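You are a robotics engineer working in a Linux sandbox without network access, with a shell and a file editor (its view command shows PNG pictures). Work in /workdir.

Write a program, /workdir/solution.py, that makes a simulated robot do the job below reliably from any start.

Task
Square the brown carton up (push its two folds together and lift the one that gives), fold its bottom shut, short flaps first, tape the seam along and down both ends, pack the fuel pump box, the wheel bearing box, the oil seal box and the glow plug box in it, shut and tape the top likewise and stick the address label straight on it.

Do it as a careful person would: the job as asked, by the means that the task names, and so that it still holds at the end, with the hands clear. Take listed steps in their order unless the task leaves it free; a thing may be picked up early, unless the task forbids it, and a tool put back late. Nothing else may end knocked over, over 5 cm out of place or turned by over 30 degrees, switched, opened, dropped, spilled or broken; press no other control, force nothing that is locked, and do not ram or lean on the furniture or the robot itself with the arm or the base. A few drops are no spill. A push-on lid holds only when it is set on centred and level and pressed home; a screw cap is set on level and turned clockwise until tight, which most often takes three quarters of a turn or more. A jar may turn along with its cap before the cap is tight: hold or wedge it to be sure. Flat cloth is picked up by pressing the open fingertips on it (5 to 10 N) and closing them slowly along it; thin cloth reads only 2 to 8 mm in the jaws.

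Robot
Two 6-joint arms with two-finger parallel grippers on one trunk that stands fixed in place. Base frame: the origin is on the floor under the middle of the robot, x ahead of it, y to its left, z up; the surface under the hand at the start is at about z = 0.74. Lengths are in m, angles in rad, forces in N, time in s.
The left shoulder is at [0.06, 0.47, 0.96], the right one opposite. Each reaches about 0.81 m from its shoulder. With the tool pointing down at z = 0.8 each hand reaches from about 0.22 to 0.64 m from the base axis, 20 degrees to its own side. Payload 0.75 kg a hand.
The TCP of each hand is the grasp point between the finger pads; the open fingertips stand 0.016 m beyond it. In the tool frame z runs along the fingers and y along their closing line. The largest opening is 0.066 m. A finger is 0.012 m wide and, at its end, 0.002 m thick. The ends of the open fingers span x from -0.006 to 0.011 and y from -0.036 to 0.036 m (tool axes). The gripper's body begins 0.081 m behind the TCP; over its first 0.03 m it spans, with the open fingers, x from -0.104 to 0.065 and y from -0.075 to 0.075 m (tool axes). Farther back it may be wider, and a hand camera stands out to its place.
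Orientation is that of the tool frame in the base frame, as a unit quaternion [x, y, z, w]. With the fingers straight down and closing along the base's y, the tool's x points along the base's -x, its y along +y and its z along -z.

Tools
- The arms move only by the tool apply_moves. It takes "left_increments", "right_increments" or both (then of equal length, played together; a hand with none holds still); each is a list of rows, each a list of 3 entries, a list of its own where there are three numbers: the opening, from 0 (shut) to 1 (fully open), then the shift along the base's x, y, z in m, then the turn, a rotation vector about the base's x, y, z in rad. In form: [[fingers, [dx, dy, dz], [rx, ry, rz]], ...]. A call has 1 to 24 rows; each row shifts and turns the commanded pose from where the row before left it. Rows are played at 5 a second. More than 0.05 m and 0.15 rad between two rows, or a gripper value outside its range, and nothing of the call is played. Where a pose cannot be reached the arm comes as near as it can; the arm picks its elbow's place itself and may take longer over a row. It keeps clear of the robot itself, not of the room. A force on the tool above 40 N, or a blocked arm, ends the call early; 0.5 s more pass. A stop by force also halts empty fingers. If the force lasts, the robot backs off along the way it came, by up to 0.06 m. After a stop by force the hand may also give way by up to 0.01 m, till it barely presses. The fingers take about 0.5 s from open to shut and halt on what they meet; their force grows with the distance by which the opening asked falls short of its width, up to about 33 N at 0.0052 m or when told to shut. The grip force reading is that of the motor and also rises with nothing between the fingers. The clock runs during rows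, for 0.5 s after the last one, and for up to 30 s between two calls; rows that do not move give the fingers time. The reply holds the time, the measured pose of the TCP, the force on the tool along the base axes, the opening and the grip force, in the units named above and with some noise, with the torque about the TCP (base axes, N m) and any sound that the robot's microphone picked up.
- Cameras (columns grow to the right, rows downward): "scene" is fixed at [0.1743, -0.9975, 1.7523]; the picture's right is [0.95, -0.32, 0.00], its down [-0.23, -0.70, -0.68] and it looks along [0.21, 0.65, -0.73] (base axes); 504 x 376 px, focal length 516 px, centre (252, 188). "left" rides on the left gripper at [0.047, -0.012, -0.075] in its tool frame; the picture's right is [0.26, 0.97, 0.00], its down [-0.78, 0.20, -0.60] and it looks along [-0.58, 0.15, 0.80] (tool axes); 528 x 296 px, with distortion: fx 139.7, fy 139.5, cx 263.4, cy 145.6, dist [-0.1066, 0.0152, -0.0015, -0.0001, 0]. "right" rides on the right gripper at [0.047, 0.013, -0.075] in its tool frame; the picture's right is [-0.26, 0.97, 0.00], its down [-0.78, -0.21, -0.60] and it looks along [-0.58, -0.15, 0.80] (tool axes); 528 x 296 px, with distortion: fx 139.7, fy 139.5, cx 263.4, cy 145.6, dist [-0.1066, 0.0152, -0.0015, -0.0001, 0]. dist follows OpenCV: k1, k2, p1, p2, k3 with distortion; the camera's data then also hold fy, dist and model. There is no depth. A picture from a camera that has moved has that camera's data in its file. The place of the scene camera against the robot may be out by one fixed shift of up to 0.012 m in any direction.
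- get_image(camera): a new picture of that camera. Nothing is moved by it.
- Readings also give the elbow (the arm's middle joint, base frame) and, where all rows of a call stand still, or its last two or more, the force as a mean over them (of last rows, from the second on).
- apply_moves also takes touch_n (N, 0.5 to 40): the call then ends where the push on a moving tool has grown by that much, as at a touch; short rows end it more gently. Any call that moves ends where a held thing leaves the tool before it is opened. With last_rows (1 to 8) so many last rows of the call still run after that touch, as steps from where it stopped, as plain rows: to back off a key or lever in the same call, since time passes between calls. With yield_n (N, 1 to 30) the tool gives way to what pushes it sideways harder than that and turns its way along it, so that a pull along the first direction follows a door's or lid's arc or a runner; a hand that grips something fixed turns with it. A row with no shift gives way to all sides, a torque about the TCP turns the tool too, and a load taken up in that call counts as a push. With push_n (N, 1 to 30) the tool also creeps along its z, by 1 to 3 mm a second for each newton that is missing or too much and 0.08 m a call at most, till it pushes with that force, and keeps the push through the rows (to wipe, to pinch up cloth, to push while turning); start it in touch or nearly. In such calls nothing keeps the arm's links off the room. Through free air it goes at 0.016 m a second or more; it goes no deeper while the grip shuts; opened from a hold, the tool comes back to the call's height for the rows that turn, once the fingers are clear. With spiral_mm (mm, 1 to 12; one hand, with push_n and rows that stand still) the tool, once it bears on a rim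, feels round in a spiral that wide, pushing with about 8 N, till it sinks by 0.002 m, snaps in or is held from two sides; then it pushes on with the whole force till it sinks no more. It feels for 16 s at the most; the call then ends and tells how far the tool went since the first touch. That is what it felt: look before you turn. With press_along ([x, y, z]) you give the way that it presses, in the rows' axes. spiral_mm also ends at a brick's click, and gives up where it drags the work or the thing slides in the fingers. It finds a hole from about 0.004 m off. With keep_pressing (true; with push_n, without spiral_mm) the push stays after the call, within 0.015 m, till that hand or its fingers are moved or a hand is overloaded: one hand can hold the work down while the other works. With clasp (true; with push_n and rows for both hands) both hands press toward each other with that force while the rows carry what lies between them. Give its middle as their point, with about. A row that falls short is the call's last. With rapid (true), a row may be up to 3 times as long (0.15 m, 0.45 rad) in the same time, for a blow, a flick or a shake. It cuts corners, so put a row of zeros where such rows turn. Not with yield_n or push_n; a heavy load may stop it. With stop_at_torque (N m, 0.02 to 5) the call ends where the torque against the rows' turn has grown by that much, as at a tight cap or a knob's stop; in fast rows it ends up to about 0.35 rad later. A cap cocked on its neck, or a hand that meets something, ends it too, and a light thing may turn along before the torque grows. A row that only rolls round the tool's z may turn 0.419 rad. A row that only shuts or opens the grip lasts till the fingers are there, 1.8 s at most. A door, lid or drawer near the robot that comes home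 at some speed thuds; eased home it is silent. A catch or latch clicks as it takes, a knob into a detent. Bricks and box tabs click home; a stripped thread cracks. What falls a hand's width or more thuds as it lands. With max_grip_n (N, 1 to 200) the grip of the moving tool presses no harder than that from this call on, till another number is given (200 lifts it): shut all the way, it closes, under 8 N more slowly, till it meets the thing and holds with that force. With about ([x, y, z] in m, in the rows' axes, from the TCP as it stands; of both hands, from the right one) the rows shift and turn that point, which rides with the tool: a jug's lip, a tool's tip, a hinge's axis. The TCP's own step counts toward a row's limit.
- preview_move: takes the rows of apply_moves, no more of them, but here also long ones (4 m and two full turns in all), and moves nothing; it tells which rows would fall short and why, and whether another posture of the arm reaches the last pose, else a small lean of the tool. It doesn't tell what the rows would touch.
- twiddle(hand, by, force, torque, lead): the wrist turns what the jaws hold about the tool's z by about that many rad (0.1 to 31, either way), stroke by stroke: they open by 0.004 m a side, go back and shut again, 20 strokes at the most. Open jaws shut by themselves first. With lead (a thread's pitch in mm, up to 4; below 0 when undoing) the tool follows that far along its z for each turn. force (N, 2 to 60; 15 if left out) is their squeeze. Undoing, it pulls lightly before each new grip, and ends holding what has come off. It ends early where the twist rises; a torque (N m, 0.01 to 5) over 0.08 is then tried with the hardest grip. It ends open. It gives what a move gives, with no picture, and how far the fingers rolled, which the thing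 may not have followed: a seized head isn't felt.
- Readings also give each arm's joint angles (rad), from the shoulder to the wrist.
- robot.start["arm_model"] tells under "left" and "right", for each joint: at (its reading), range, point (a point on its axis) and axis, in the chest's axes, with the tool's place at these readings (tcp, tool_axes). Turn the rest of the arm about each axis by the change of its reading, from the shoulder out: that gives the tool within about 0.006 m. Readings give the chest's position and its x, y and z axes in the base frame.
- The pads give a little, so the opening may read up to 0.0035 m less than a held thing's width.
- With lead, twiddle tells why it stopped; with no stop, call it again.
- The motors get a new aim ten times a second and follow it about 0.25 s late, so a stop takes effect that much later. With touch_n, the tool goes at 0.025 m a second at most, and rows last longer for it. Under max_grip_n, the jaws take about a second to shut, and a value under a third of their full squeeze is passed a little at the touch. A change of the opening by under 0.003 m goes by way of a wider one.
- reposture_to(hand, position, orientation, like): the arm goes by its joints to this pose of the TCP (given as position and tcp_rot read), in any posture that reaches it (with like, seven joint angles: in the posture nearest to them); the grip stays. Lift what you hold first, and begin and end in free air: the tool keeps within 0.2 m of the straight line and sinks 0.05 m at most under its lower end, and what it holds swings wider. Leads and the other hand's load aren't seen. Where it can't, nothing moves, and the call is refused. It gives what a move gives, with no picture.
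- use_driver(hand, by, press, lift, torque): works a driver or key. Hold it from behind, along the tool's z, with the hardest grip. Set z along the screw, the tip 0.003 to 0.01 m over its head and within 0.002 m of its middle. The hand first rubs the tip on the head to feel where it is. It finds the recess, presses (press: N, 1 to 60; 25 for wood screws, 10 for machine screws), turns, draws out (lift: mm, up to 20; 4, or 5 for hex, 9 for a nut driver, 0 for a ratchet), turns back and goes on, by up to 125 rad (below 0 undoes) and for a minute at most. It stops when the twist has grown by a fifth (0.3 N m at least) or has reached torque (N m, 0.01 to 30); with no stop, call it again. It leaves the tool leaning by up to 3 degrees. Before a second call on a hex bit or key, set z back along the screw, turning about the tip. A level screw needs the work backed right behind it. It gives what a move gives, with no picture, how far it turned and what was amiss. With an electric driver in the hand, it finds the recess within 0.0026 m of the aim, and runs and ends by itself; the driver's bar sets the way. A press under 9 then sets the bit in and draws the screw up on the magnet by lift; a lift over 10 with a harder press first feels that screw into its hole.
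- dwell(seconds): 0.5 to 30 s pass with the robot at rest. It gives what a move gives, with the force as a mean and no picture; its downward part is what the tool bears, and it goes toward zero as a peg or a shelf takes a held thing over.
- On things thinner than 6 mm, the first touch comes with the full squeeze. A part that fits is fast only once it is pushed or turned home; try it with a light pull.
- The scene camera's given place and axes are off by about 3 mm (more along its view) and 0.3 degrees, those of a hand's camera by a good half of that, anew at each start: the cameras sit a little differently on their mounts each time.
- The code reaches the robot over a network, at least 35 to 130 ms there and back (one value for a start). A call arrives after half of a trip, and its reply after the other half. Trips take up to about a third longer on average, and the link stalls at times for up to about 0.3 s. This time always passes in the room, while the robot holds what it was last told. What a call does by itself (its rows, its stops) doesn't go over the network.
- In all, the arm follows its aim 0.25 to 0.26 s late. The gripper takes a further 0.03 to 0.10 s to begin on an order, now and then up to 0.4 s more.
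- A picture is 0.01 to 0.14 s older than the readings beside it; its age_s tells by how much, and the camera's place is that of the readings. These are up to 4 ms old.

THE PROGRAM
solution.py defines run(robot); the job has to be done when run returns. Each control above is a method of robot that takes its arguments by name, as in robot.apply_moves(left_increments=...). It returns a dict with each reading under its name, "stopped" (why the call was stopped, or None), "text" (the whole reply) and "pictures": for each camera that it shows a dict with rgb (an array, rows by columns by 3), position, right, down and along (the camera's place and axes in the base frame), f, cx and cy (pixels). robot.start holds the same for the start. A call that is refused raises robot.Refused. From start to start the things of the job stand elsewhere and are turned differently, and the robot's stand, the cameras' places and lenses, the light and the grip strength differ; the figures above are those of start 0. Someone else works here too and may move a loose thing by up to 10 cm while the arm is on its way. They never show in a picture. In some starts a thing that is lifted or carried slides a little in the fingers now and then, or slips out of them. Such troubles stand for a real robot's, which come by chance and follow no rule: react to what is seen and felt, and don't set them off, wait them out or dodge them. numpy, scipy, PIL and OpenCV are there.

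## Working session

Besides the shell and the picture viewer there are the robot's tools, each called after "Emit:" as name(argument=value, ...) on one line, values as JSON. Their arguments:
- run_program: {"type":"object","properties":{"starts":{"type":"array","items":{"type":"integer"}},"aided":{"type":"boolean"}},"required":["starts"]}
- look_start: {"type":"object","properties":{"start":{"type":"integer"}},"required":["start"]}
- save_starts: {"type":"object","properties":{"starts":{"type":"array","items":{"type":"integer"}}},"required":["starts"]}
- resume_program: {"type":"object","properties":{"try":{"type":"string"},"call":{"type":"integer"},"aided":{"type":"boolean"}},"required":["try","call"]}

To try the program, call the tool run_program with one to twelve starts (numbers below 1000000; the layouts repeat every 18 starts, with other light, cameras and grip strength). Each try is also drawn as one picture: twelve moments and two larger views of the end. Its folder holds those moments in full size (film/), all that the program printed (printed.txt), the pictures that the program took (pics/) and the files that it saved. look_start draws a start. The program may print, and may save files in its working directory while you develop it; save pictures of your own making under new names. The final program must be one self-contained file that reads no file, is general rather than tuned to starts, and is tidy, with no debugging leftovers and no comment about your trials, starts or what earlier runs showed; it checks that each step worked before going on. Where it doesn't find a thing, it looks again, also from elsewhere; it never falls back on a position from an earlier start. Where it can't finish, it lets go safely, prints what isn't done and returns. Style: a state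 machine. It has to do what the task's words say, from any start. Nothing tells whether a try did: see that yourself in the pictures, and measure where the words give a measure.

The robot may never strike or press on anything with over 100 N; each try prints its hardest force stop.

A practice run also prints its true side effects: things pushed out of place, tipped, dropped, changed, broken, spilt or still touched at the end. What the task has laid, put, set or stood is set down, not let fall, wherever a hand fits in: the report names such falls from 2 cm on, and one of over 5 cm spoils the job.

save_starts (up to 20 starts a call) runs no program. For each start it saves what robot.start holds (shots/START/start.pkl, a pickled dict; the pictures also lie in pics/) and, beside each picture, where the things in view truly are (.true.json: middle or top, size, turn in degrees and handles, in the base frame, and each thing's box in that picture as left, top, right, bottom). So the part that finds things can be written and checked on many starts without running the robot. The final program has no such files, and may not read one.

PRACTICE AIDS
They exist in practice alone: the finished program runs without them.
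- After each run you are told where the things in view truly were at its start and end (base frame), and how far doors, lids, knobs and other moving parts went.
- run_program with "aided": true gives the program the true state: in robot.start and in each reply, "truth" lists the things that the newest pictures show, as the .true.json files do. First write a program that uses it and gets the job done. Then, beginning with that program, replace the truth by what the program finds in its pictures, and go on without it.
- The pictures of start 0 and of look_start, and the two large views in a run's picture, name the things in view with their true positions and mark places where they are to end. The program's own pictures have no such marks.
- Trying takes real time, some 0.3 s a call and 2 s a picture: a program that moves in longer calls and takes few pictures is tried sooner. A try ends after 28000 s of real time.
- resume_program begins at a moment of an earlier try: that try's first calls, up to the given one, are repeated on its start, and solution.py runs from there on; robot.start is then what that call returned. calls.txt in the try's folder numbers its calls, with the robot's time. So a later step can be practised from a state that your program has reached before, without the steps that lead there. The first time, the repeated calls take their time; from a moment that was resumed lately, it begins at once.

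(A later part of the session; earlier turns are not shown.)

```bash
cd /workdir; cat src/62_fold.py src/63_tape.py
```

```text
    # -------- folding the flaps

    def rake(self, wall, along, *rest):
        """Folds a flap with the sloping back of a finger, which presses the carton down as well.

        rest: the fingertip's way on from there, as distance inward, height and the hand's tilt."""
        carton, arm, out = self.carton, self.right, self.carton.walls()[2][wall]
        angles = rad(np.linspace(min(carton.flaps[UPPER, wall], 53), 53, 5))
        way = [(FLAP * np.sin(a) - 0.018, FLAP * np.cos(a) - 0.016, 30) for a in angles]
        way = [np.add(way[0], (-0.004, 0.05, 0)), np.add(way[0], (-0.004, 0.012, 0)), *way, *rest]
        frames = arm.choose([[tip_at(carton.near(wall, inward, height, along), leaning(azimuth(out), tilt, roll))
                              @ pose(X * -0.015) for inward, height, tilt in way] for roll in (90, -90)])
        arm.grip = 0.0
        arm.travel(*frames)
        arm.move(frames[1])
        arm.settle()
        return frames[2:]

    def fold_short(self):
        for wall in (FAR, NEAR):
            way = self.rake(wall, 0, (0.053, 0.013, 30), (0.054, -0.002, 30), (0.046, -0.018, 30))
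            self.right.move(*way, speed=0.05)
            self.right.settle(Z)
            self.right.check_down("a short flap")
            self.rig.robot.dwell(seconds=CREASING)
            self.right.shift(Z * 0.146 - self.carton.walls()[2][wall] * 0.008)
            self.carton.flaps[UPPER, wall] = 66
            self.follow(self.look("right", "scene"), corner=1.5, flaps=np.eye(4)[wall] * 7 + 1)
        return "fold_long"

    def on_rim(self, *angles):
        """Frames in which the back of the left hand's lower finger lies on the LEFT flap's rim."""
        def frame(angle):
            tool = leaning(azimuth(self.carton.frame()[:3, 1]) + 25, np.interp(angle, (45, 90), (88, 63)), 90)
            tool = facing(tool, X)
            return pose(self.carton.flap_point(LEFT, FLAP, 0.076, angle), tool) @ pose(Y * 0.008 * np.sign(tool[2, 1]))

        return [frame(angle) for angle in angles]

    def fold_long(self):
        """The right hand holds both short flaps down from between them while the left one folds a long flap."""
        carton, left, right = self.carton, self.left, self.right
        course, across, _ = axes(carton.frame()).T
        aside = np.interp(carton.flaps[UPPER, RIGHT], (-25, -5), (0.2, 0.1))
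        tool = facing(pointing(course * 0.49 - across * aside - Z, course), across)
        covered = carton.flaps[UPPER, LEFT] > 35             # then the short flaps are held down already
        hold = tip_at(carton.near(LEFT, 0.081, 0.06 if covered else -0.019, 0.0265), tool)
        arc = self.on_rim(*np.linspace(min(carton.flaps[UPPER, LEFT], 45), 45, 5), 60, 75, 88)
        left.grip, right.grip = 0.0, 1.0
        right.travel(raised(hold, 0.13), hold)
        left.travel(raised(arc[0], 0.025), *arc)
        right.move(raised(hold, 0.045))
        right.settle()
        right.move(hold, speed=0.04)
        right.settle(Z)
        left.move(raised(arc[0], 0.006))
        left.settle()
        left.move(arc[0])
        left.press(across * 1.5 - Z * 7)
        left.move(*arc[1:5], speed=0.04)
        right.move(raised(hold, 0.02), shifted(hold, across * 0.02 + Z * 0.06), shifted(hold, across * 0.02 + Z * 0.14))
        left.press(-Z * 7)
        left.move(*arc[5:], speed=0.05)
        left.press(-Z * 12)
        left.check_down("the first long flap")
        carton.flaps[UPPER] = 90, 90, carton.flaps[UPPER, RIGHT], 90
        self.follow(self.look("right", "left", "scene"), corner=1.5, flaps=vec(2, 0, 2, 0))
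        return "shut"

    def brace(self, aside, along=0.0):
        """The left hand presses the carton down from beside the seam."""
        left, (course, across, _) = self.left, axes(self.carton.frame()).T
        above = shifted(self.on_rim(88)[0], Z * 0.012 - across * aside + course * along)
        if "press" in left.loads:
            left.let_up(Z * 0.015)
        else:
            left.grip = 0.0
            left.travel(raised(above, 0.03), raised(above, -0.03))
        left.move(above)
        left.touch(-Z, 0.035, "the carton")
        left.press(-Z * 14)

    def shut(self):
        """The right hand folds the other long flap; then a finger of the left one lies across the seam."""
        carton, left, right = self.carton, self.left, self.right
        pin = lower_tip_at(carton.near(LEFT, 0.06, CARD / 2, -0.025), axes(right.aim), right.grip)
        right.move(raised(pin, 0.012))
        right.press(-Z * 10, aim=pin)
        self.brace(0.034)
        right.let_up(Z * 0.12)
        way, arc = self.rake(RIGHT, 0.04, (0.051, 0.014, 20), (0.051, 0.002, 8)), self.on_rim(45, 60, 75, 90)
        right.move(way[0])
        right.press(-Z * 4)
        right.move(*way[1:], speed=0.05)
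        right.press(-Z * 13)
        right.check_down("the second long flap")
        left.let_up(Z * 0.06)
        left.move(*arc[:2], speed=0.05)
        left.press(-Z * 5)
        left.move(*arc[2:], speed=0.05)
        left.press(-Z * 14)
        left.check_down("the seam")
        right.let_up(Z * 0.12)
        carton.flaps[UPPER] = 90
        self.follow(self.look("right", "left", "scene"), corner=1.5, flaps=2)
        return "take_gun"

    # -------- taping

    def take_gun(self):
        return "tape" if self.lift_gun() else "take_gun"

    def gun_grip(self):
        """The merit of the grip that best suits both where the gun lies and its place, and that grip."""
        def ease(grip):
            frames = self.gun.frame() @ grip, self.gun_home() @ grip
            return min(1.18, *(self.right.posture_for([raised(frame, 0.12), frame], 1)[1] for frame in frames))

        grips = (pose(HeldGun.GRIP, leaning(*how, 180)) for how in product((0, 5, -5, 10, -10), (42, 36, 30, 24)))
        return max(((ease(grip), grip) for grip in grips), key=first)

    def lift_gun(self):
        """Tells whether the gun was still where it had been seen."""
        gun, arm, (_, grip) = self.gun, self.right, self.gun_grip()
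        arm.grip = 0.75
        arm.travel(raised(gun.frame() @ grip, 0.1), gun.frame() @ grip, wrist=1)
        if not self.still_there(gun, "right", "scene"):
            return False
        arm.move(raised(gun.frame() @ grip, 0.04))
        arm.settle()
        if not self.still_there(gun, "right", "scene"):
            return False
        self.borrowed = self.gun_home()
        self.gun_place = self.borrowed @ grip
        arm.move(gun.frame() @ grip, speed=0.05)
        arm.settle()
        self.grasp_gun()
        self.held_gun = HeldGun(arm, deg(np.arccos(-grip[2, 2])))
        arm.loads["gun"] = (-Z * 4.1, apply(self.held_gun.hold(), (0.02, 0, 0.029)))
        arm.take(self.held_gun.spine(), 0.032)
        arm.shift(Z * 0.12, speed=0.06)
        self.follow_gun()
        return True

    def grasp_gun(self):
        self.right.fingers(0.0)
        if not 0.017 < self.right.width < 0.035:
            raise Trouble("the right hand missed the tape gun's handle")
        self.in_hand.add(self.gun)

    def gun_home(self):
        """Where the gun is to be put back: where it was taken from, even if it has been dropped since."""
        return self.gun.footing() if self.borrowed is None else self.borrowed

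    def follow_gun(self):
        """Sees how the gun sits in the jaws, where it may have drooped or slid."""
        gun, arm = self.held_gun, self.right
        if not 0.017 < arm.width < 0.026:
            raise Trouble("the tape gun has slipped out of the hand")
        shots, before, trials = self.look("right", "left", "scene"), gun.x.copy(), []
        for slant in (before[4], *range(24, 65, 8)):
            gun.x = np.r_[before[:4], slant, before[5]]
            gun.believe(vec(0.004, 0.001, 0.004, 3, 6, 3))
            trials.append((fit([gun], shots, [gun], (16, 8), self.standing()).quality(), gun.x.copy()))
        _, gun.x = max(trials, key=first)
        log('   slants',*['%.0f/%.0f'%(x[4],q*100) for q,x in trials]) #DEV
        arm.take(gun.spine(), 0.032)

    def roller_at(self, along, height, lean):
        """The right hand's frame for the roller's axis over the seam; lean: that of the handle toward NEAR."""
        course, across, _ = axes(self.carton.frame()).T
        nose = -Z * np.cos(rad(lean)) - course * np.sin(rad(lean))
        axis = place(self.carton.frame()) + course * along + Z * (TOP + height)
        gun = pose(axis, np.column_stack([nose, np.cross(across, nose), across])) @ pose(-Gun.ROLLER)
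        return gun @ inv(self.held_gun.hold())

    def tape(self):
        """One strip: up the FAR wall, along the seam and down the NEAR wall."""
        carton, left, right, roller = self.carton, self.left, self.right, self.roller_at
        course, across, _ = axes(carton.frame()).T
        wall, down, holding = LENGTH / 2 + CARD + ROLLER, -0.06, "press" in left.loads

        def along():
            return apply(inv(carton.frame()) @ self.held_gun.frame(), Gun.ROLLER)[0]

        def twist():
            return abs(right.torque @ across - free)

        def bear(direction):
            """Leans on a wall till the twist in the wrist shows that the roller presses hard enough."""
            for _ in range(9):
                if twist() > 0.83:
                    return
                right.shift(direction * 0.004)
            raise Trouble("the roller does not bear on the carton's wall")

        if not holding:
            self.brace(0.062, -0.03)
        right.travel(roller(-wall - 0.04, -0.04, -8), roller(-wall, ROLLER, -8), roller(0, ROLLER, 15),
                     roller(wall, ROLLER, 56), roller(wall, down, 56), roller(wall + 0.02, 0.06, 36))
        self.follow_gun()
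        right.move(roller(-wall - 0.02, down, -8))
        right.settle()
        free, point = right.torque @ across, apply(self.held_gun.hold(), Gun.ROLLER)
        right.move(roller(-wall, down, -8), speed=0.04)
        right.press(course * 5.5, point)
        bear(course)
        gunlog(self,'on wall') #DEV
        right.shift(Z * (-down - 0.012), speed=0.04)
        over = along() + 2 * ROLLER
        for _ in range(30):
            right.shift(Z * 0.002 if twist() > 0.72 else course * 0.005)
            if along() > over:
                break
        right.press(-Z * 11, aim=roller(along() + 0.005, ROLLER, -8))
        gunlog(self,'on top') #DEV
        right.move(roller(-0.04, ROLLER, 8), roller(0.015, ROLLER, 18), speed=0.05)
        gunlog(self,'half') #DEV
        if holding:
            self.brace(0.062, -0.03)
        right.move(roller(wall - ROLLER - 0.008, ROLLER, 24), speed=0.05)
        gunlog(self,'end') #DEV
        right.press(-Z * 7)
        right.move(roller(wall, ROLLER, 34), roller(wall + 0.012, 0.004, 56), speed=0.06)
        gunlog(self,'past') #DEV
        right.press(-course * 5.5, aim=roller(wall, -0.01, 56))
        bear(-course)
        gunlog(self,'near wall') #DEV
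        right.shift(Z * (down + 0.01), speed=0.04)
        gunlog(self,'down') #DEV
        right.move(shifted(turned(right.aim, spin(across * rad(-22)), apply(right.aim, point)), course * -0.006))
        gunlog(self,'cut') #DEV
        right.let_up(course * 0.03)
        right.move(roller(wall + 0.02, 0.06, 36), speed=0.06)
        left.let_up(Z * 0.03 - across * 0.03)
        self.seams = 1 + self.upright
        self.park(left)
        return "put_gun_back"

    def put_gun_back(self):
        arm, grip = self.right, self.gun_place
        arm.travel(raised(grip, 0.1), grip)
        arm.move(raised(grip, 0.03))
        arm.settle()
        arm.move(raised(grip, 0.008), speed=0.05)
        arm.loads.clear()
        arm.move(grip, speed=0.03)
        arm.release(0.75)
        arm.shift(Z * 0.1)
        self.in_hand.remove(self.gun)
        self.gun.put(self.borrowed)
        self.gun.floor = BENCH
        self.find_again(self.gun, "right", "scene")
        return "check_tape" if self.seams > self.upright else "recover"

    def check_tape(self):
        """Looks at both ends and the seam: tape is more colourful than the card beside it."""
        carton, arm, shots = self.carton, self.right, []
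        arm.grip = 1.0
        for wall, inward, toward in ((FAR, -0.075, 180), (NEAR, -0.045, 180)):
            toward += azimuth(carton.walls()[2][wall])
            arm.travel(*arm.choose([[pose(carton.near(wall, inward + back, 0.05), leaning(toward, tilt))]
                                    for back, tilt in product((0, 0.015), (0, -10))]))
            shots += self.look("right")
        carton.flaps[UPPER] = 90
        self.follow(shots + self.look("scene"), shift=0.01, turn=3, corner=1.5)
        end, frame = LENGTH / 2 + CARD, carton.frame()
        run = np.arange(-end - 0.048, end + 0.048, 0.005)
        below = np.maximum(np.abs(run) - end, 0)
        outward = np.where(below[:, None] > 0, np.outer(np.sign(run), frame[:3, 0]), Z)
        taped = np.zeros(len(run), bool)
        for shot in shots:
            lines = apply(frame, [np.column_stack([run.clip(-end, end), run * 0 + y, TOP - below])
                                  for y in (-0.012, 0.012, -0.04, 0.04)])
            colour, seen = shot.look_at(shot.hsv[..., 1].copy(), lines)
            seen &= ((place(shot.frame()) - lines) * outward).sum(2) > 0.02
            card = np.where(seen[2:], colour[2:], 1).min(0)
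            taped |= (seen[:2] & (colour[:2] > card + 0.12)).any(0)
        log('   tape', ''.join('#' if t else '.' for t in taped)) #DEV
        parts = [taped[run < -end], taped[below == 0], taped[run > end]]
        if min(part.mean() for part in parts) < 0.8:
            self.seams = int(self.upright)
            if parts[1].mean() < 0.3:
                raise Trouble("there is no tape on the seam")
            return "take_gun"
        self.borrowed = None
        return "take_label" if self.upright else "turn_over"
```

```bash
cd /workdir; cat src/61_square.py src/64_turn.py
```

```text
    # -------- squaring the carton up

    def lay_out(self):
        """Drags the flat carton, if need be, to where the right hand has room at its near rim."""
        flat, arm, room = self.flat, self.right, self.room(self.flat)
        rim = level(border(*flat.parts[0][1][:2], count=25), 0.004)

        def after(change):
            return pose(place(flat.frame()) + vec(*change[:2], 0), yawed(flat.x[2] + change[2]))

        def cost(change):
            frame = after(change)
            cramped = (2 * max(max(0.325, self.edge + 0.025) - apply(frame, HOOK)[0], 0)
                       + max(norm((apply(frame, (-0.135, -0.06, 0)) - SHOULDERS["left"]) * FLAT) - 0.72, 0))
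            crowded = max(0.006 - room(apply(frame, rim)).min(), 0) if any(change) else 0
            return norm(change[:2]) + 0.002 * abs(change[2]) + 0.05 * any(change) + 8 * cramped + 80 * crowded

        for _ in range(4):
            change = min(product(np.arange(-12, 25) * 0.005, np.arange(-4, 5) * 0.01, np.arange(-4, 5) * 3), key=cost)
            if not any(change):
                break
            arm.grip = 1.0
            self.drag(arm, flat, tip_at(Z * 0.0125, leaning(90, 0)), after(change))
        return "take_flap"

    def take_flap(self):
        """The left hand holds the flat carton down; the right one works a finger under its upper long flap."""
        flat, left, right = self.flat, self.left, self.right

        def hook(*where):
            """The lower fingertip at a place by the rim, the hand as flat as the robot's stand allows."""
            frames = [lower_tip_at(apply(flat.frame(), HOOK + where), into_flap(carton_axes(flat.x[2], rise), 25), 0.45)
                      for rise in range(40, 66, 2)]
            return next((frame for frame in frames if right.gap_to_stand(frame) > 0.002), frames[-1])

        def tip():
            return min((apply(inv(flat.frame()) @ right.frame, (0, k * right.width / 2, FINGERTIP)) - HOOK
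                        for k in (1, -1)), key=lambda point: point[2])

        def hold(x, y, toward, tilt):
            frame = tip_at(apply(flat.frame(), (x, y, 0.008)), leaning(toward, tilt))
            return [raised(frame, 0.1), raised(frame, -0.01)]

        above, below = left.choose([hold(x, y, toward, tilt) for x, y in product((-0.075, -0.135), (0, -0.06))
                                    for toward, tilt in product((-45, -65, -85), (25, 35, 45, 55))])
        left.grip, right.grip = 1.0, 0.45
        left.travel(above, below)
        right.travel(raised(hook(0, -0.009, 0), 0.09), hook(0, -0.009, 0), hook(0.06, 0.02, 0.01), wrist=-1)
        if not self.still_there(flat, "left", "right", "scene"):
            return "lay_out"
        self.rig.move({left: [raised(below, 0.022)], right: [raised(hook(0, -0.009, 0), 0.01)]})
        left.touch(-Z, 0.03, "the flat carton")
        left.press(-Z * 10)
        right.settle()
        right.touch(-Z, 0.025, "the bench")
        floor = tip()[2]
        right.move(raised(hook(0, -0.009, 0), floor + 0.001))
        right.touch(flat.frame()[:3, 1], 0.035, "the carton's rim", force=3)
        rim = tip()[1]
        right.move(hook(0, rim + 0.008, floor + 0.007), speed=0.02)
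        right.settle(Z)
        right.move(hook(-0.012, rim + 0.016, floor + 0.007), hook(0.062, rim + 0.028, floor + 0.008), speed=0.03)
        right.grip = 0.0
        right.move(hook(0.062, rim + 0.012, floor + 0.014), speed=0.04)
        right.fingers(0.0)
        if right.width < 0.0008:
            raise Trouble("the right hand missed the flap")
        left.let_up(Z * 0.12)
        self.park(left)
        return "lift"

    def lift(self):
        right = self.right
        along, grip = self.flat.frame()[:3, 0], place(right.aim)
        rise = deg(np.arccos(abs(right.aim[2, 1])))
        flat = turned(self.flat.frame(), spin(along * rad(8 - rise)), grip)
        right.take(apply(flat, level(patch(0.367, 0.25, count=6), 0.005)), 0.03)
        self.flat.found = False
        right.move(shifted(right.aim, vec(0.005, 0, 0.04)),
                   shifted(turned(right.aim, spin(along * rad(rise - 26)), grip), vec(0.005, 0, 0.15)), speed=0.07)
        if not 0.0008 < right.width < 0.0048:
            raise Trouble("the right hand does not hold one flap alone")
        right.travel(SHOWN)
        self.carton = Carton(right.frame @ pose(axes=into_flap(np.eye(3), 25).T) @ pose((0.006, 0, 0.003)), 6)
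        self.carton.flaps[UPPER, RIGHT] = -8.5
        return "square_up"

    def square_up(self):
        """With a long wall's flap in each hand, pushes the folds together till the carton stays square."""
        carton, left, right = self.carton, self.left, self.right

        def pinch(back, aside=0.0):
            tool = into_flap(axes(carton.frame()) @ spin(X * rad(10)), -35)
            return pose(carton.flap_point(LEFT, FLAP, 0.055) - tool[:, 2] * back + carton.frame()[:3, 1] * aside, tool)

        left.grip, shots = 0.38, self.look("right", "scene")
        views = [pinch(0.09, -0.07), pinch(0.07, 0.06), pinch(0.06)]
        left.travel(*views, pinch(0))
        for view in views:
            left.move(view)
            shots += self.look("left")
        self.follow(shots, shift=0.007, turn=6, corner=0.8, flaps=vec(0, 0, 2.5, 0))
        left.move(pinch(0.022))
        left.settle()
        left.move(pinch(-0.006), speed=0.04)
        left.fingers(0.0)
        if not 0.0008 < left.width < 0.0042:
            raise Trouble("the left hand did not get hold of the lower flap")
        start, frame, corner = {left: left.aim, right: right.aim}, axes(carton.frame()), carton.x[6]
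        hold = inv(right.frame) @ carton.frame() @ carton.anchor()

        def shear(angles):
            shifts = [frame @ (heading(angle) - heading(corner)) * WIDTH for angle in angles]
            self.rig.move({left: [shifted(start[left], -shift * 0.3) for shift in shifts],
                           right: [shifted(start[right], shift * 0.7) for shift in shifts]}, speed=0.07)

        shear(np.linspace(corner, 142, 18)[1:])
        self.rig.robot.dwell(seconds=CREASING)
        shear(np.linspace(142, 92, 8)[1:])
        left.fingers(0.35)
        self.rig.move({left: [shifted(left.aim, -left.aim[:3, 2] * 0.03)],
                       right: [shifted(right.aim, -frame[:, 2] * 0.03)]})
        carton.base, carton.x[:7] = right.frame @ hold, (0, 0, 0, 0, 0, 0, 89)
        self.follow(self.look("left", "right", "scene"), shift=0.006, turn=3, corner=5, flaps=vec(2, 0, 4, 0))
        self.park(left)
        return "stand_up"

    def workplace(self):
        """The middle of the carton while it is worked on: on the bench, with room round it and for the gun."""
        room = self.room(self.carton)
        walls = level(border(LENGTH, WIDTH, count=8), BENCH + 0.02) @ yawed(COURSE).T
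        roll = heading(COURSE) * -0.2 + Z * (BENCH + 0.14)

        def cost(middle):
            return (norm(middle - vec(0.39, -0.2, 0)) + 6 * max(max(self.edge + 0.115, 0.362) - middle[0], 0)
                    + 3 * max(0.06 - room(walls + middle).min(), 0) + 4 * max(0.075 - room([roll + middle])[0], 0))

        return min(level(patch(0.1, 0.1, (0.385, -0.21), 20), 0), key=cost)

    def stand_up(self):
        """Stands the carton on its top flaps."""
        carton, arm = self.carton, self.right
        goal = pose(self.workplace() + Z * (BENCH + HINGES[LEFT] + FLAP), yawed(COURSE + (90 - carton.x[6]) * 0.5))
        for height in (0.09, 0.018):
            hold = inv(arm.frame) @ carton.frame()
            arm.move(raised(goal, height) @ inv(hold))
            carton.put(arm.frame @ hold)
            self.follow(self.look("right", "left", "scene"), shift=0.006, turn=3, corner=2, flaps=vec(0, 0, 3, 0))
        arm.move(raised(goal, 0.004) @ inv(inv(arm.frame) @ carton.frame()), speed=0.04)
        arm.touch(-Z, 0.025, "the bench", force=3)
        arm.release(0.45)
        arm.shift(-arm.aim[:3, 2] * 0.07)
        carton.hanging = False
        carton.put(goal)
        self.follow(self.look("right", "left", "scene"), corner=2, flaps=vec(0, 0, 3, 0))
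        return "fold_short"

    # -------- turning over

    def turn_over(self):
        """Clasps the carton between the fingertips of both hands and rolls it over onto its bottom."""
        carton, left, right = self.carton, self.left, self.right
        start, pivot = carton.frame(), Z * -0.03
        across, goal = start[:3, 1], pose(self.workplace() + Z * (BENCH + TOP), yawed(COURSE))
        before, after = start @ pose(pivot), goal @ pose(-pivot)
        shares = np.r_[0, np.linspace(0, 1, 13), 1]
        lifts = np.r_[0, np.full(13, 0.105), -0.003]
        shift, swing = difference(before, after)
        spots = [pose(place(before) + shift * share + Z * lift, spin(swing * share) @ axes(before))
                 for share, lift in zip(shares, lifts)]

        def rolling(sense, camera):
            tools = [spin(Y * sense * rad(180 * share - 25)) @ spin(X * rad(20 - 40 * share)) @ pointing(-Y, X * camera)
                     for share in shares]
            return [spot @ tip_at(Y * (WIDTH / 2 + CARD), tool) for spot, tool in zip(spots, tools)]

        def pivoting(turn, tilt, roll):
            tool = leaning(azimuth(across) + turn, tilt, roll)
            return [tip_at(apply(spot, Y * -(WIDTH / 2 + CARD)), tool) for spot in spots]

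        ways = {right: right.choose([rolling(*how) for how in product((1, -1), (1, -1))]),
                left: left.choose([pivoting(*how) for how in product((15, 30, 45), (55, 70, 85), (0, 90, -90))])}
        inward = {left: across, right: -across}
        left.grip, right.grip = 0.0, 1.0
        for arm, way in ways.items():
            arm.travel(shifted(way[0], inward[arm] * -0.024), *way)
            arm.move(shifted(way[0], inward[arm] * -0.01))
            arm.settle()
        self.rig.move({arm: way[:1] for arm, way in ways.items()})
        self.rig.send({arm: arm.pressing(inward[arm] * 10) for arm in ways})
        show('clasped',left,right); truth('clasped') #DEV
        off = difference(left.aim, left.frame)[0] - difference(right.aim, right.frame)[0]
        off -= across * (off @ across)
        sense = np.sign(difference(*ways[right][1:3])[1] @ across)
        ways[left] = [shifted(frame, spin(across * sense * np.pi * share) @ off)
                      for frame, share in zip(ways[left], shares)]
        for part, speed in ((slice(1, 2), 0.07), (slice(2, 8), 0.12), (slice(8, -1), 0.12), (slice(-1, None), 0.05)):
            self.rig.move({arm: way[part] for arm, way in ways.items()}, speed)
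            for arm in ways:
                arm.settle(Z, 0.003)
            show('moved',left,right); truth('moved') #DEV
        self.rig.send({arm: arm.pressing(np.zeros(3)) for arm in ways})
        self.rig.move({arm: [shifted(arm.aim, inward[arm] * -0.035 + Z * 0.01)] for arm in ways})
        carton.x[6:] = 180 - carton.x[6], *carton.flaps[LOWER, [LEFT, FAR, RIGHT, NEAR]], 90, 90, 90, 90
        carton.put(goal)
        self.upright = True
        for arm in ways:
            arm.let_up(inward[arm] * -0.01 + Z * 0.06)
        self.follow(self.look("right", "left", "scene"), shift=0.012, turn=4, corner=1.5, flaps=3)
        return "spread"

    def spread(self):
        """Pinches both long flaps and bends them outward at once, so that a hand fits in between them."""
        carton, left, right = self.carton, self.left, self.right
        course = carton.frame()[:3, 0]
        bends = {left: (LEFT, -38), right: (RIGHT, -48)}

        def arc(arm, along, slant, side):
            (wall, bend), frames = bends[arm], []
            for angle in np.linspace(carton.flaps[UPPER, wall], bend, 7):
                rim, hinge = (carton.flap_point(wall, reach, along, angle) for reach in (FLAP, 0))
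                down = unit(hinge - rim)
                tool = facing(pointing(course * np.tan(rad(slant)) + down, np.cross(down, course)), course * side)
                frames.append(tip_at(rim + down * 0.028, tool))
            return [frames[0] @ pose(Z * -0.065), *frames]

        options = {left: product((0.045, 0.065), (-25, -32, -40, -50), [1]), right: product([0.01], (15, 25), (1, -1))}
        ways = {arm: arm.choose([arc(arm, *how) for how in options[arm]]) for arm in bends}
        for arm, way in ways.items():
            arm.grip = 0.45
            arm.travel(*way)
        before = carton.frame()
        self.follow(self.look("right", "left", "scene"), shift=0.004, turn=2, corner=1, flaps=2)
        ways = {arm: [carton.frame() @ inv(before) @ frame for frame in way] for arm, way in ways.items()}
        for arm, way in ways.items():
            arm.move(way[1] @ pose(Z * -0.045))
            arm.settle()
            arm.move(way[1], speed=0.05)
            arm.grip = 0.0
        self.rig.play({arm: [arm.aim_q] * 4 for arm in ways})
        show('astride',left,right); truth('astride','left','right') #DEV
        if not all(0.0008 < arm.width < 0.0048 for arm in ways):
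            raise Trouble("a hand missed its flap")
        self.rig.move({arm: way[2:] for arm, way in ways.items()}, speed=0.05)
        self.rig.robot.dwell(seconds=CREASING)
        show('bent',left,right); truth('bent','left','right','scene') #DEV
        self.rig.move({arm: way[-2:3:-1] for arm, way in ways.items()}, speed=0.05)
        left.grip = right.grip = 0.3
        self.rig.play({arm: [arm.aim_q] * 2 for arm in ways})
        self.rig.move({arm: [shifted(arm.aim, arm.aim[:3, 2] * -0.06)] for arm in ways})
        for wall, bend in bends.values():
            carton.flaps[UPPER, wall] = bend / 2
        self.follow(self.look("right", "left", "scene"), corner=1, flaps=vec(5, 1, 5, 1))
        return "pack"
```

```bash
cd /workdir; cat src/30_vision.py; cat /tmp/q3.py
```

```text
# ---------------------------------------------------------------- fitting shapes to pictures

class Unknown:
    """Numbers to be estimated, with what is believed of them beforehand."""

    def __init__(self, value, spread=0.0):
        self.x = np.array(value, float)
        self.believe(spread)

    def believe(self, spread):
        self.mean, self.spread = self.x.copy(), np.broadcast_to(spread, self.x.shape).astype(float)


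@lru_cache
def pixel_rays(lens, width, height):
    """Unit rays, in the camera's axes, of every second pixel."""
    fx, fy, cx, cy, k1, k2 = lens[:6]
    x, y = np.meshgrid((np.arange(0, width, 2) + 0.5 - cx) / fx, (np.arange(0, height, 2) + 0.5 - cy) / fy)
    true, seen = np.linspace(0, 3, 300), np.hypot(x, y) + 1e-9
    scale = np.interp(seen, true * (1 + k1 * true ** 2 + k2 * true ** 4), true) / seen
    rays = np.dstack([x * scale, y * scale, np.ones_like(x)])
    return (rays / norm(rays, axis=2, keepdims=True)).astype(np.float32)


class Shot:
    """One picture. Its camera's frame follows the calibration."""

    def __init__(self, picture, mount, gains, balls, arm=None):
        self.rgb = np.asarray(picture["rgb"], np.uint8)
        self.size = vec(*self.rgb.shape[1::-1])
        self.given = pose(picture["position"], np.column_stack([picture[k] for k in ("right", "down", "along")]))
        self.lens = (picture["f"], picture.get("fy", picture["f"]), picture["cx"], picture["cy"],
                     *picture.get("dist", [0] * 5)[:4])
        self.mount, self.gains, self.side = mount, gains, arm and arm.side
        self.unknowns = [mount]
        if arm:
            self.q, self.offsets, self.play = arm.read_q, arm.offsets, Unknown(np.zeros(6), JOINT_PLAY)
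            self.given = inv(forward(arm.side, self.q)) @ self.given
            self.unknowns += [self.offsets, self.play]
        image = self.rgb.astype(np.float32)
        self.smooth = cv2.GaussianBlur(image, (0, 0), 0.6)
        self.level = cv2.GaussianBlur(image.mean(2), (0, 0), 2.5) + 25
        self.robot, self.matches = self.robot_depth(balls), {}

    @cached_property
    def hsv(self):
        """Its colours with the camera's cast taken out."""
        image = self.smooth * self.gains
        image = np.where(self.smooth > 248, image.max(2, keepdims=True), image)
        return cv2.cvtColor((image / 255).astype(np.float32), cv2.COLOR_RGB2HSV)

    def frame(self):
        frame = self.given @ pose(self.mount.x[:3], spin(self.mount.x[3:]))
        return forward(self.side, self.q + self.offsets.x + self.play.x) @ frame if self.side else frame

    def pixels(self, local):
        """Pixels of points that are given in the camera's axes."""
        fx, fy, cx, cy, k1, k2, p1, p2 = self.lens
        depth = np.maximum(local[..., 2], 1e-4)
        x, y = local[..., 0] / depth, local[..., 1] / depth
        r2 = np.minimum(x * x + y * y, 30)
        gain = 1 + k1 * r2 + k2 * r2 * r2
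        return np.stack([(x * gain + 2 * p1 * x * y + p2 * (r2 + 2 * x * x)) * fx + cx,
                         (y * gain + 2 * p2 * x * y + p1 * (r2 + 2 * y * y)) * fy + cy], -1)

    @staticmethod
    def sample(image, pixels):
        grid = np.asarray(pixels, np.float32).reshape(-1, pixels.shape[-2], 2)
        values = cv2.remap(image, grid, None, cv2.INTER_LINEAR, borderMode=cv2.BORDER_REPLICATE)
        return values.reshape(pixels.shape[:-1] + image.shape[2:])

    def robot_depth(self, balls):
        """For each pixel, how far away the robot is if that is what it shows."""
        rays = pixel_rays(self.lens, *self.size)
        depth = np.full(rays.shape[:2], 9.0, np.float32)
        for centre, radius in zip(apply(inv(self.frame()), balls[:, :3]), balls[:, 3]):
            distance = norm(centre)
            if distance > radius * 1.05:
                cone = min(np.arcsin(radius / distance) * 1.5 + 0.03, 1.5)
                hit = rays @ (centre / distance).astype(np.float32) > np.cos(cone)
                depth[hit] = np.minimum(depth[hit], distance)
        depth = cv2.resize(depth, self.rgb.shape[1::-1], interpolation=cv2.INTER_NEAREST)
        colourful = np.ptp(self.smooth, axis=2) > 24
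        grey = ((self.smooth.max(2) < 115) & ~colourful).astype(np.uint8)
        grey = cv2.dilate(cv2.morphologyEx(grey, cv2.MORPH_OPEN, np.ones((3, 3))), np.ones((7, 7)))
        return np.where(grey > 0, depth, np.float32(9))

    def shows(self, local, pixels):
        """Whether points lie in the picture and in front of the robot."""
        inside = (pixels > 2).all(-1) & (pixels < self.size - 3).all(-1) & (local[..., 2] > 0.015)
        return inside & (self.sample(self.robot, pixels) > norm(local, axis=-1))

    def colour(self, name):
        """From 0 to 1, how well each pixel matches a named colour."""
        if name not in self.matches:
            match = 1.0
            for channel, (low, high, soft) in enumerate(COLOURS[name]):
                off = self.hsv[..., channel] - (low + high) / 2
                off = wrap(off) if channel == 0 else off
                match = match * np.clip(((high - low) / 2 - np.abs(off)) / soft + 0.5, 0, 1)
            self.matches[name] = match.astype(np.float32)
        return self.matches[name]

    def look_at(self, image, points):
        """An image's values at points of the room, and which of the points can be seen."""
        local = apply(inv(self.frame()), points)
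        pixels = self.pixels(local)
        return self.sample(image, pixels), self.shows(local, pixels)


JOINT_PLAY = rad(vec(0.12, 0.1, 0.12, 0.3, 0.3, 0.25))
ANY_HUE = (-400, 400, 1)
COLOURS = {"red": ((-15, 12, 5), (0.33, 2, 0.15), (0.2, 2, 0.1)),
           "orange": ((20, 40, 4), (0.72, 2, 0.08), (0.45, 2, 0.15)),
           "yellow": ((38, 68, 4), (0.45, 2, 0.15), (0.35, 2, 0.15)),
           "green": ((80, 175, 15), (0.17, 2, 0.1), (0.15, 2, 0.08)),
           "blue": ((200, 255, 10), (0.25, 2, 0.15), (0.22, 2, 0.1)),
           "tan": ((28, 46, 4), (0.2, 0.68, 0.08), (0.5, 2, 0.2)),
           "brown": ((12, 46, 5), (0.3, 0.85, 0.1), (0.15, 2, 0.1)),
           "white": (ANY_HUE, (-1, 0.2, 0.08), (0.6, 2, 0.15)),
           "dark": (ANY_HUE, (-1, 2, 0.1), (-1, 0.33, 0.12))}


def hidden(eye, points, faces):
    """Which points lie behind one of the faces (each a corner and two sides)."""
    corner, a, b = faces[:, 0], faces[:, 1], faces[:, 2]
    normal, rays = np.cross(a, b), points - eye
    depth = ((corner - eye) * normal).sum(1) / (rays @ normal.T + 1e-15)
    behind = (depth > 0) & (depth < 1 - 0.004 / norm(rays, axis=1, keepdims=True))
    for dual in (np.cross(b, normal), np.cross(normal, a)):
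        dual = dual / (normal * normal).sum(1, keepdims=True)
        share = ((eye - corner) * dual).sum(1) + depth * (rays @ dual.T)
        behind &= (share > 0) & (share < 1)
    return behind.any(1)


def slopes(function, unknowns, free):
    """The derivatives of a function by all free numbers; it depends on the given unknowns only."""
    value = function()
    result = np.zeros((len(free),) + value.shape)
    for row, (unknown, index) in enumerate(free):
        if unknown in unknowns:
            unknown.x[index] += 1e-5
            result[row] = (function() - value) / 1e-5
            unknown.x[index] -= 1e-5
    return value, result


class Evidence:
    """The contrast across each visible piece of edge, and how the free numbers move that piece.

    Steps of the free numbers are counted in units of their spread."""
    PITCH = 0.5

    def __init__(self, things, shots, unknowns, reach, others=()):
        self.free = [(u, i) for u in unknowns for i in np.flatnonzero(u.spread)]
        self.spread = vec(*[u.spread[i] for u, i in self.free])
        self.start = vec(*[u.x[i] - u.mean[i] for u, i in self.free]) / self.spread
        self.offsets = np.arange(-reach, reach + 0.01, self.PITCH)
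        shapes = [slopes(thing.edges, [thing], self.free) for thing in things]
        edges, motion = np.concatenate([s[0] for s in shapes]), np.concatenate([s[1] for s in shapes], 1)
        faces = np.concatenate([thing.faces() for thing in (*things, *others)])
        parts = [self.measure(shot, edges, motion, faces) for shot in shots]
        self.shot = np.repeat(np.arange(len(shots)), [len(part[0]) for part in parts])
        self.edge, self.pixels, self.slope, self.contrast = (np.concatenate(p) for p in zip(*parts))
        self.slope *= self.spread

    def measure(self, shot, edges, motion, faces):
        view, swing = slopes(lambda: inv(shot.frame()), shot.unknowns, self.free)
        share = np.linspace(0, 1, 61)[1::2]
        points = edges[:, None, 0] + share[:, None] * (edges[:, None, 1] - edges[:, None, 0])
        local = apply(view, points)
        pixels = shot.pixels(local)
        run = np.cumsum(norm(np.gradient(pixels, axis=1), axis=2), 1) / 3.5 + 0.5
        edge, at = np.nonzero((np.diff(np.floor(run), axis=1, prepend=0) > 0) & shot.shows(local, pixels))
        seen = ~hidden(place(shot.frame()), points[edge, at], faces)
        edge, at = edge[seen], at[seen]
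        points, local, pixels = points[edge, at], local[edge, at], pixels[edge, at]
        if not len(edge):
            return edge, pixels, np.zeros((0, len(self.free))), np.zeros((0, len(self.offsets)))
        lens = np.stack([shot.pixels(local + d * 1e-5) - pixels for d in (X, Y, Z)], -1) / 1e-5
        along = np.einsum("nij,nj->ni", lens, (edges[edge, 1] - edges[edge, 0]) @ axes(view).T)
        along /= norm(along, axis=1, keepdims=True) + 1e-12
        across = along[:, ::-1] * [-1, 1]
        weight = share[at, None]
        moves = (motion[:, edge, 0] * (1 - weight) + motion[:, edge, 1] * weight) @ axes(view).T
        moves += np.einsum("fij,nj->fni", swing[:, :3, :3], points) + swing[:, None, :3, 3]
        slope = np.einsum("ni,nij,fnj->nf", across, lens, moves, optimize=True)
        steps = np.arange(self.offsets[0] - 1, self.offsets[-1] + 1.01, self.PITCH)
        line = pixels[:, None] + across[:, None] * steps[:, None]
        profile = sum(shot.sample(shot.smooth, line + along[:, None] * k) for k in (-3, -1, 1, 3)) / 4
        change, line = profile[:, 4:] - profile[:, :-4], line[:, 2:-2]
        tint = change - change.mean(2, keepdims=True)
        contrast = (norm(change, axis=2) + 2 * norm(tint, axis=2)) / shot.sample(shot.level, line)
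        around = cv2.blur(contrast, (15, 1), borderType=cv2.BORDER_REFLECT)
        contrast = contrast ** 2 / (contrast ** 2 + (0.08 + 1.2 * around) ** 2)
        return edge, pixels, slope, np.where(shot.shows(local[:, None], line), contrast, 0.2)

    def score(self, steps, contrast):
        index = np.rint(steps @ self.slope.T / self.PITCH).astype(int) + len(self.offsets) // 2
        values = contrast[np.arange(len(contrast)), np.clip(index, 0, len(self.offsets) - 1)]
        return values.sum(1) - 1.5 * ((self.start + steps) ** 2).sum(1)

    def search(self, width):
        """The best step that a random search finds."""
        random, count = np.random.default_rng(0), len(self.free)
        contrast = cv2.GaussianBlur(cv2.dilate(self.contrast, np.ones((1, 3))), (7, 1), 1.5)
        contrast[:, [0, -1]] = 0.15
        steps = random.normal(size=(3000, count)) * width * random.random((3000, 1)) ** 0.5
        steps[0] = 0
        for _ in range(14):
            best = steps[np.argsort(-self.score(steps, contrast))[:25]]
            noise = random.normal(size=(600, count)) * width * 0.05 ** random.random((600, 1))
            noise *= random.random((600, count)) < random.uniform(0.1, 0.8, (600, 1))
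            steps = np.vstack([best, np.repeat(best, 24, 0) + noise])
        return best[0]

    def polish(self, step):
        """The step that lays the edges on the nearest ridges of contrast."""
        ridges = self.contrast ** 4
        for blur in np.geomspace(1.5, 0.7, 10):
            near = ridges * np.exp(-0.5 * ((self.offsets - (self.slope @ step)[:, None]) / blur) ** 2)
            total = near.sum(1) + 1e-9
            weighted = self.slope.T * (0.5 * total / (total + 0.1))
            step = np.linalg.solve(weighted @ self.slope + np.eye(len(step)),
                                   weighted @ (near @ self.offsets / total) - self.start)
        return step

    def take(self, step):
        for (unknown, index), change in zip(self.free, step * self.spread):
            unknown.x[index] += change

    def support(self):
        """For each piece of edge, the contrast right at it."""
        return self.contrast[:, np.abs(self.offsets) < 0.9].max(1)

    def quality(self):
        return self.support().sum() / (len(self.edge) + 5)


def fit(things, shots, unknowns, reaches=(16, 8), others=()):
    """Adjusts the unknowns till the things' edges lie on those in the pictures."""
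    for stage, reach in enumerate((*reaches, 5)):
        evidence = Evidence(things, shots, unknowns, reach, others)
        if len(evidence.edge):
            step = evidence.search(0.4 ** stage) if stage < len(reaches) else np.zeros(len(evidence.free))
            evidence.take(evidence.polish(step))
    return Evidence(things, shots, [], 5, others)


import glob,pickle,sys,os
os.chdir('/tmp')
exec(''.join(open(f).read() for f in sorted(glob.glob('/workdir/src/[0-9]*.py')))+open('/workdir/dev/harness.py').read())
SPY=None
def shots_of(job,run,ns):
    out=[]
    for n in ns:
        c,p,t,l=pickle.load(open(f'/workdir/runs/{run}/p{n:04d}.pkl','rb')); job.rig.read(l); out.append(job.rig.shot(c,p))
    return out
if __name__=='__main__':
  for run in sys.argv[1:]:
    L=open(f'/workdir/runs/{run}/log.txt').read()
    marks=[int(x) for x in re.findall(r'=== tape at call (\d+)',L)]
    for m in marks:
      for n in [int(x) for x in re.findall(r'follow_gun #(\d+)',L) if 0<=int(x)-m<14]:
        job=_U(open(f'/workdir/runs/{run}/job_{m}.pkl','rb')).load()[0]; g=job.held_gun; g.lay(0); job.gun.lay(0); x0=g.x.copy(); sh=shots_of(job,run,range(n-2,n+1)); out=f'{run} #{n} {x0[4]:.0f}:'
        for d in (-16,-12,-8,-4,0,4,8,12,16):
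            g.x=x0*vec(0,0,0,0,1,0)+np.eye(6)[4]*d; g.believe(vec(0.004,0.001,0.004,3,6,3)); q=fit([g],sh,[g],(16,8),job.standing()).quality(); out+=f' {g.x[4]:.0f}/{q*100:.0f}'
        print(out,flush=True)
```

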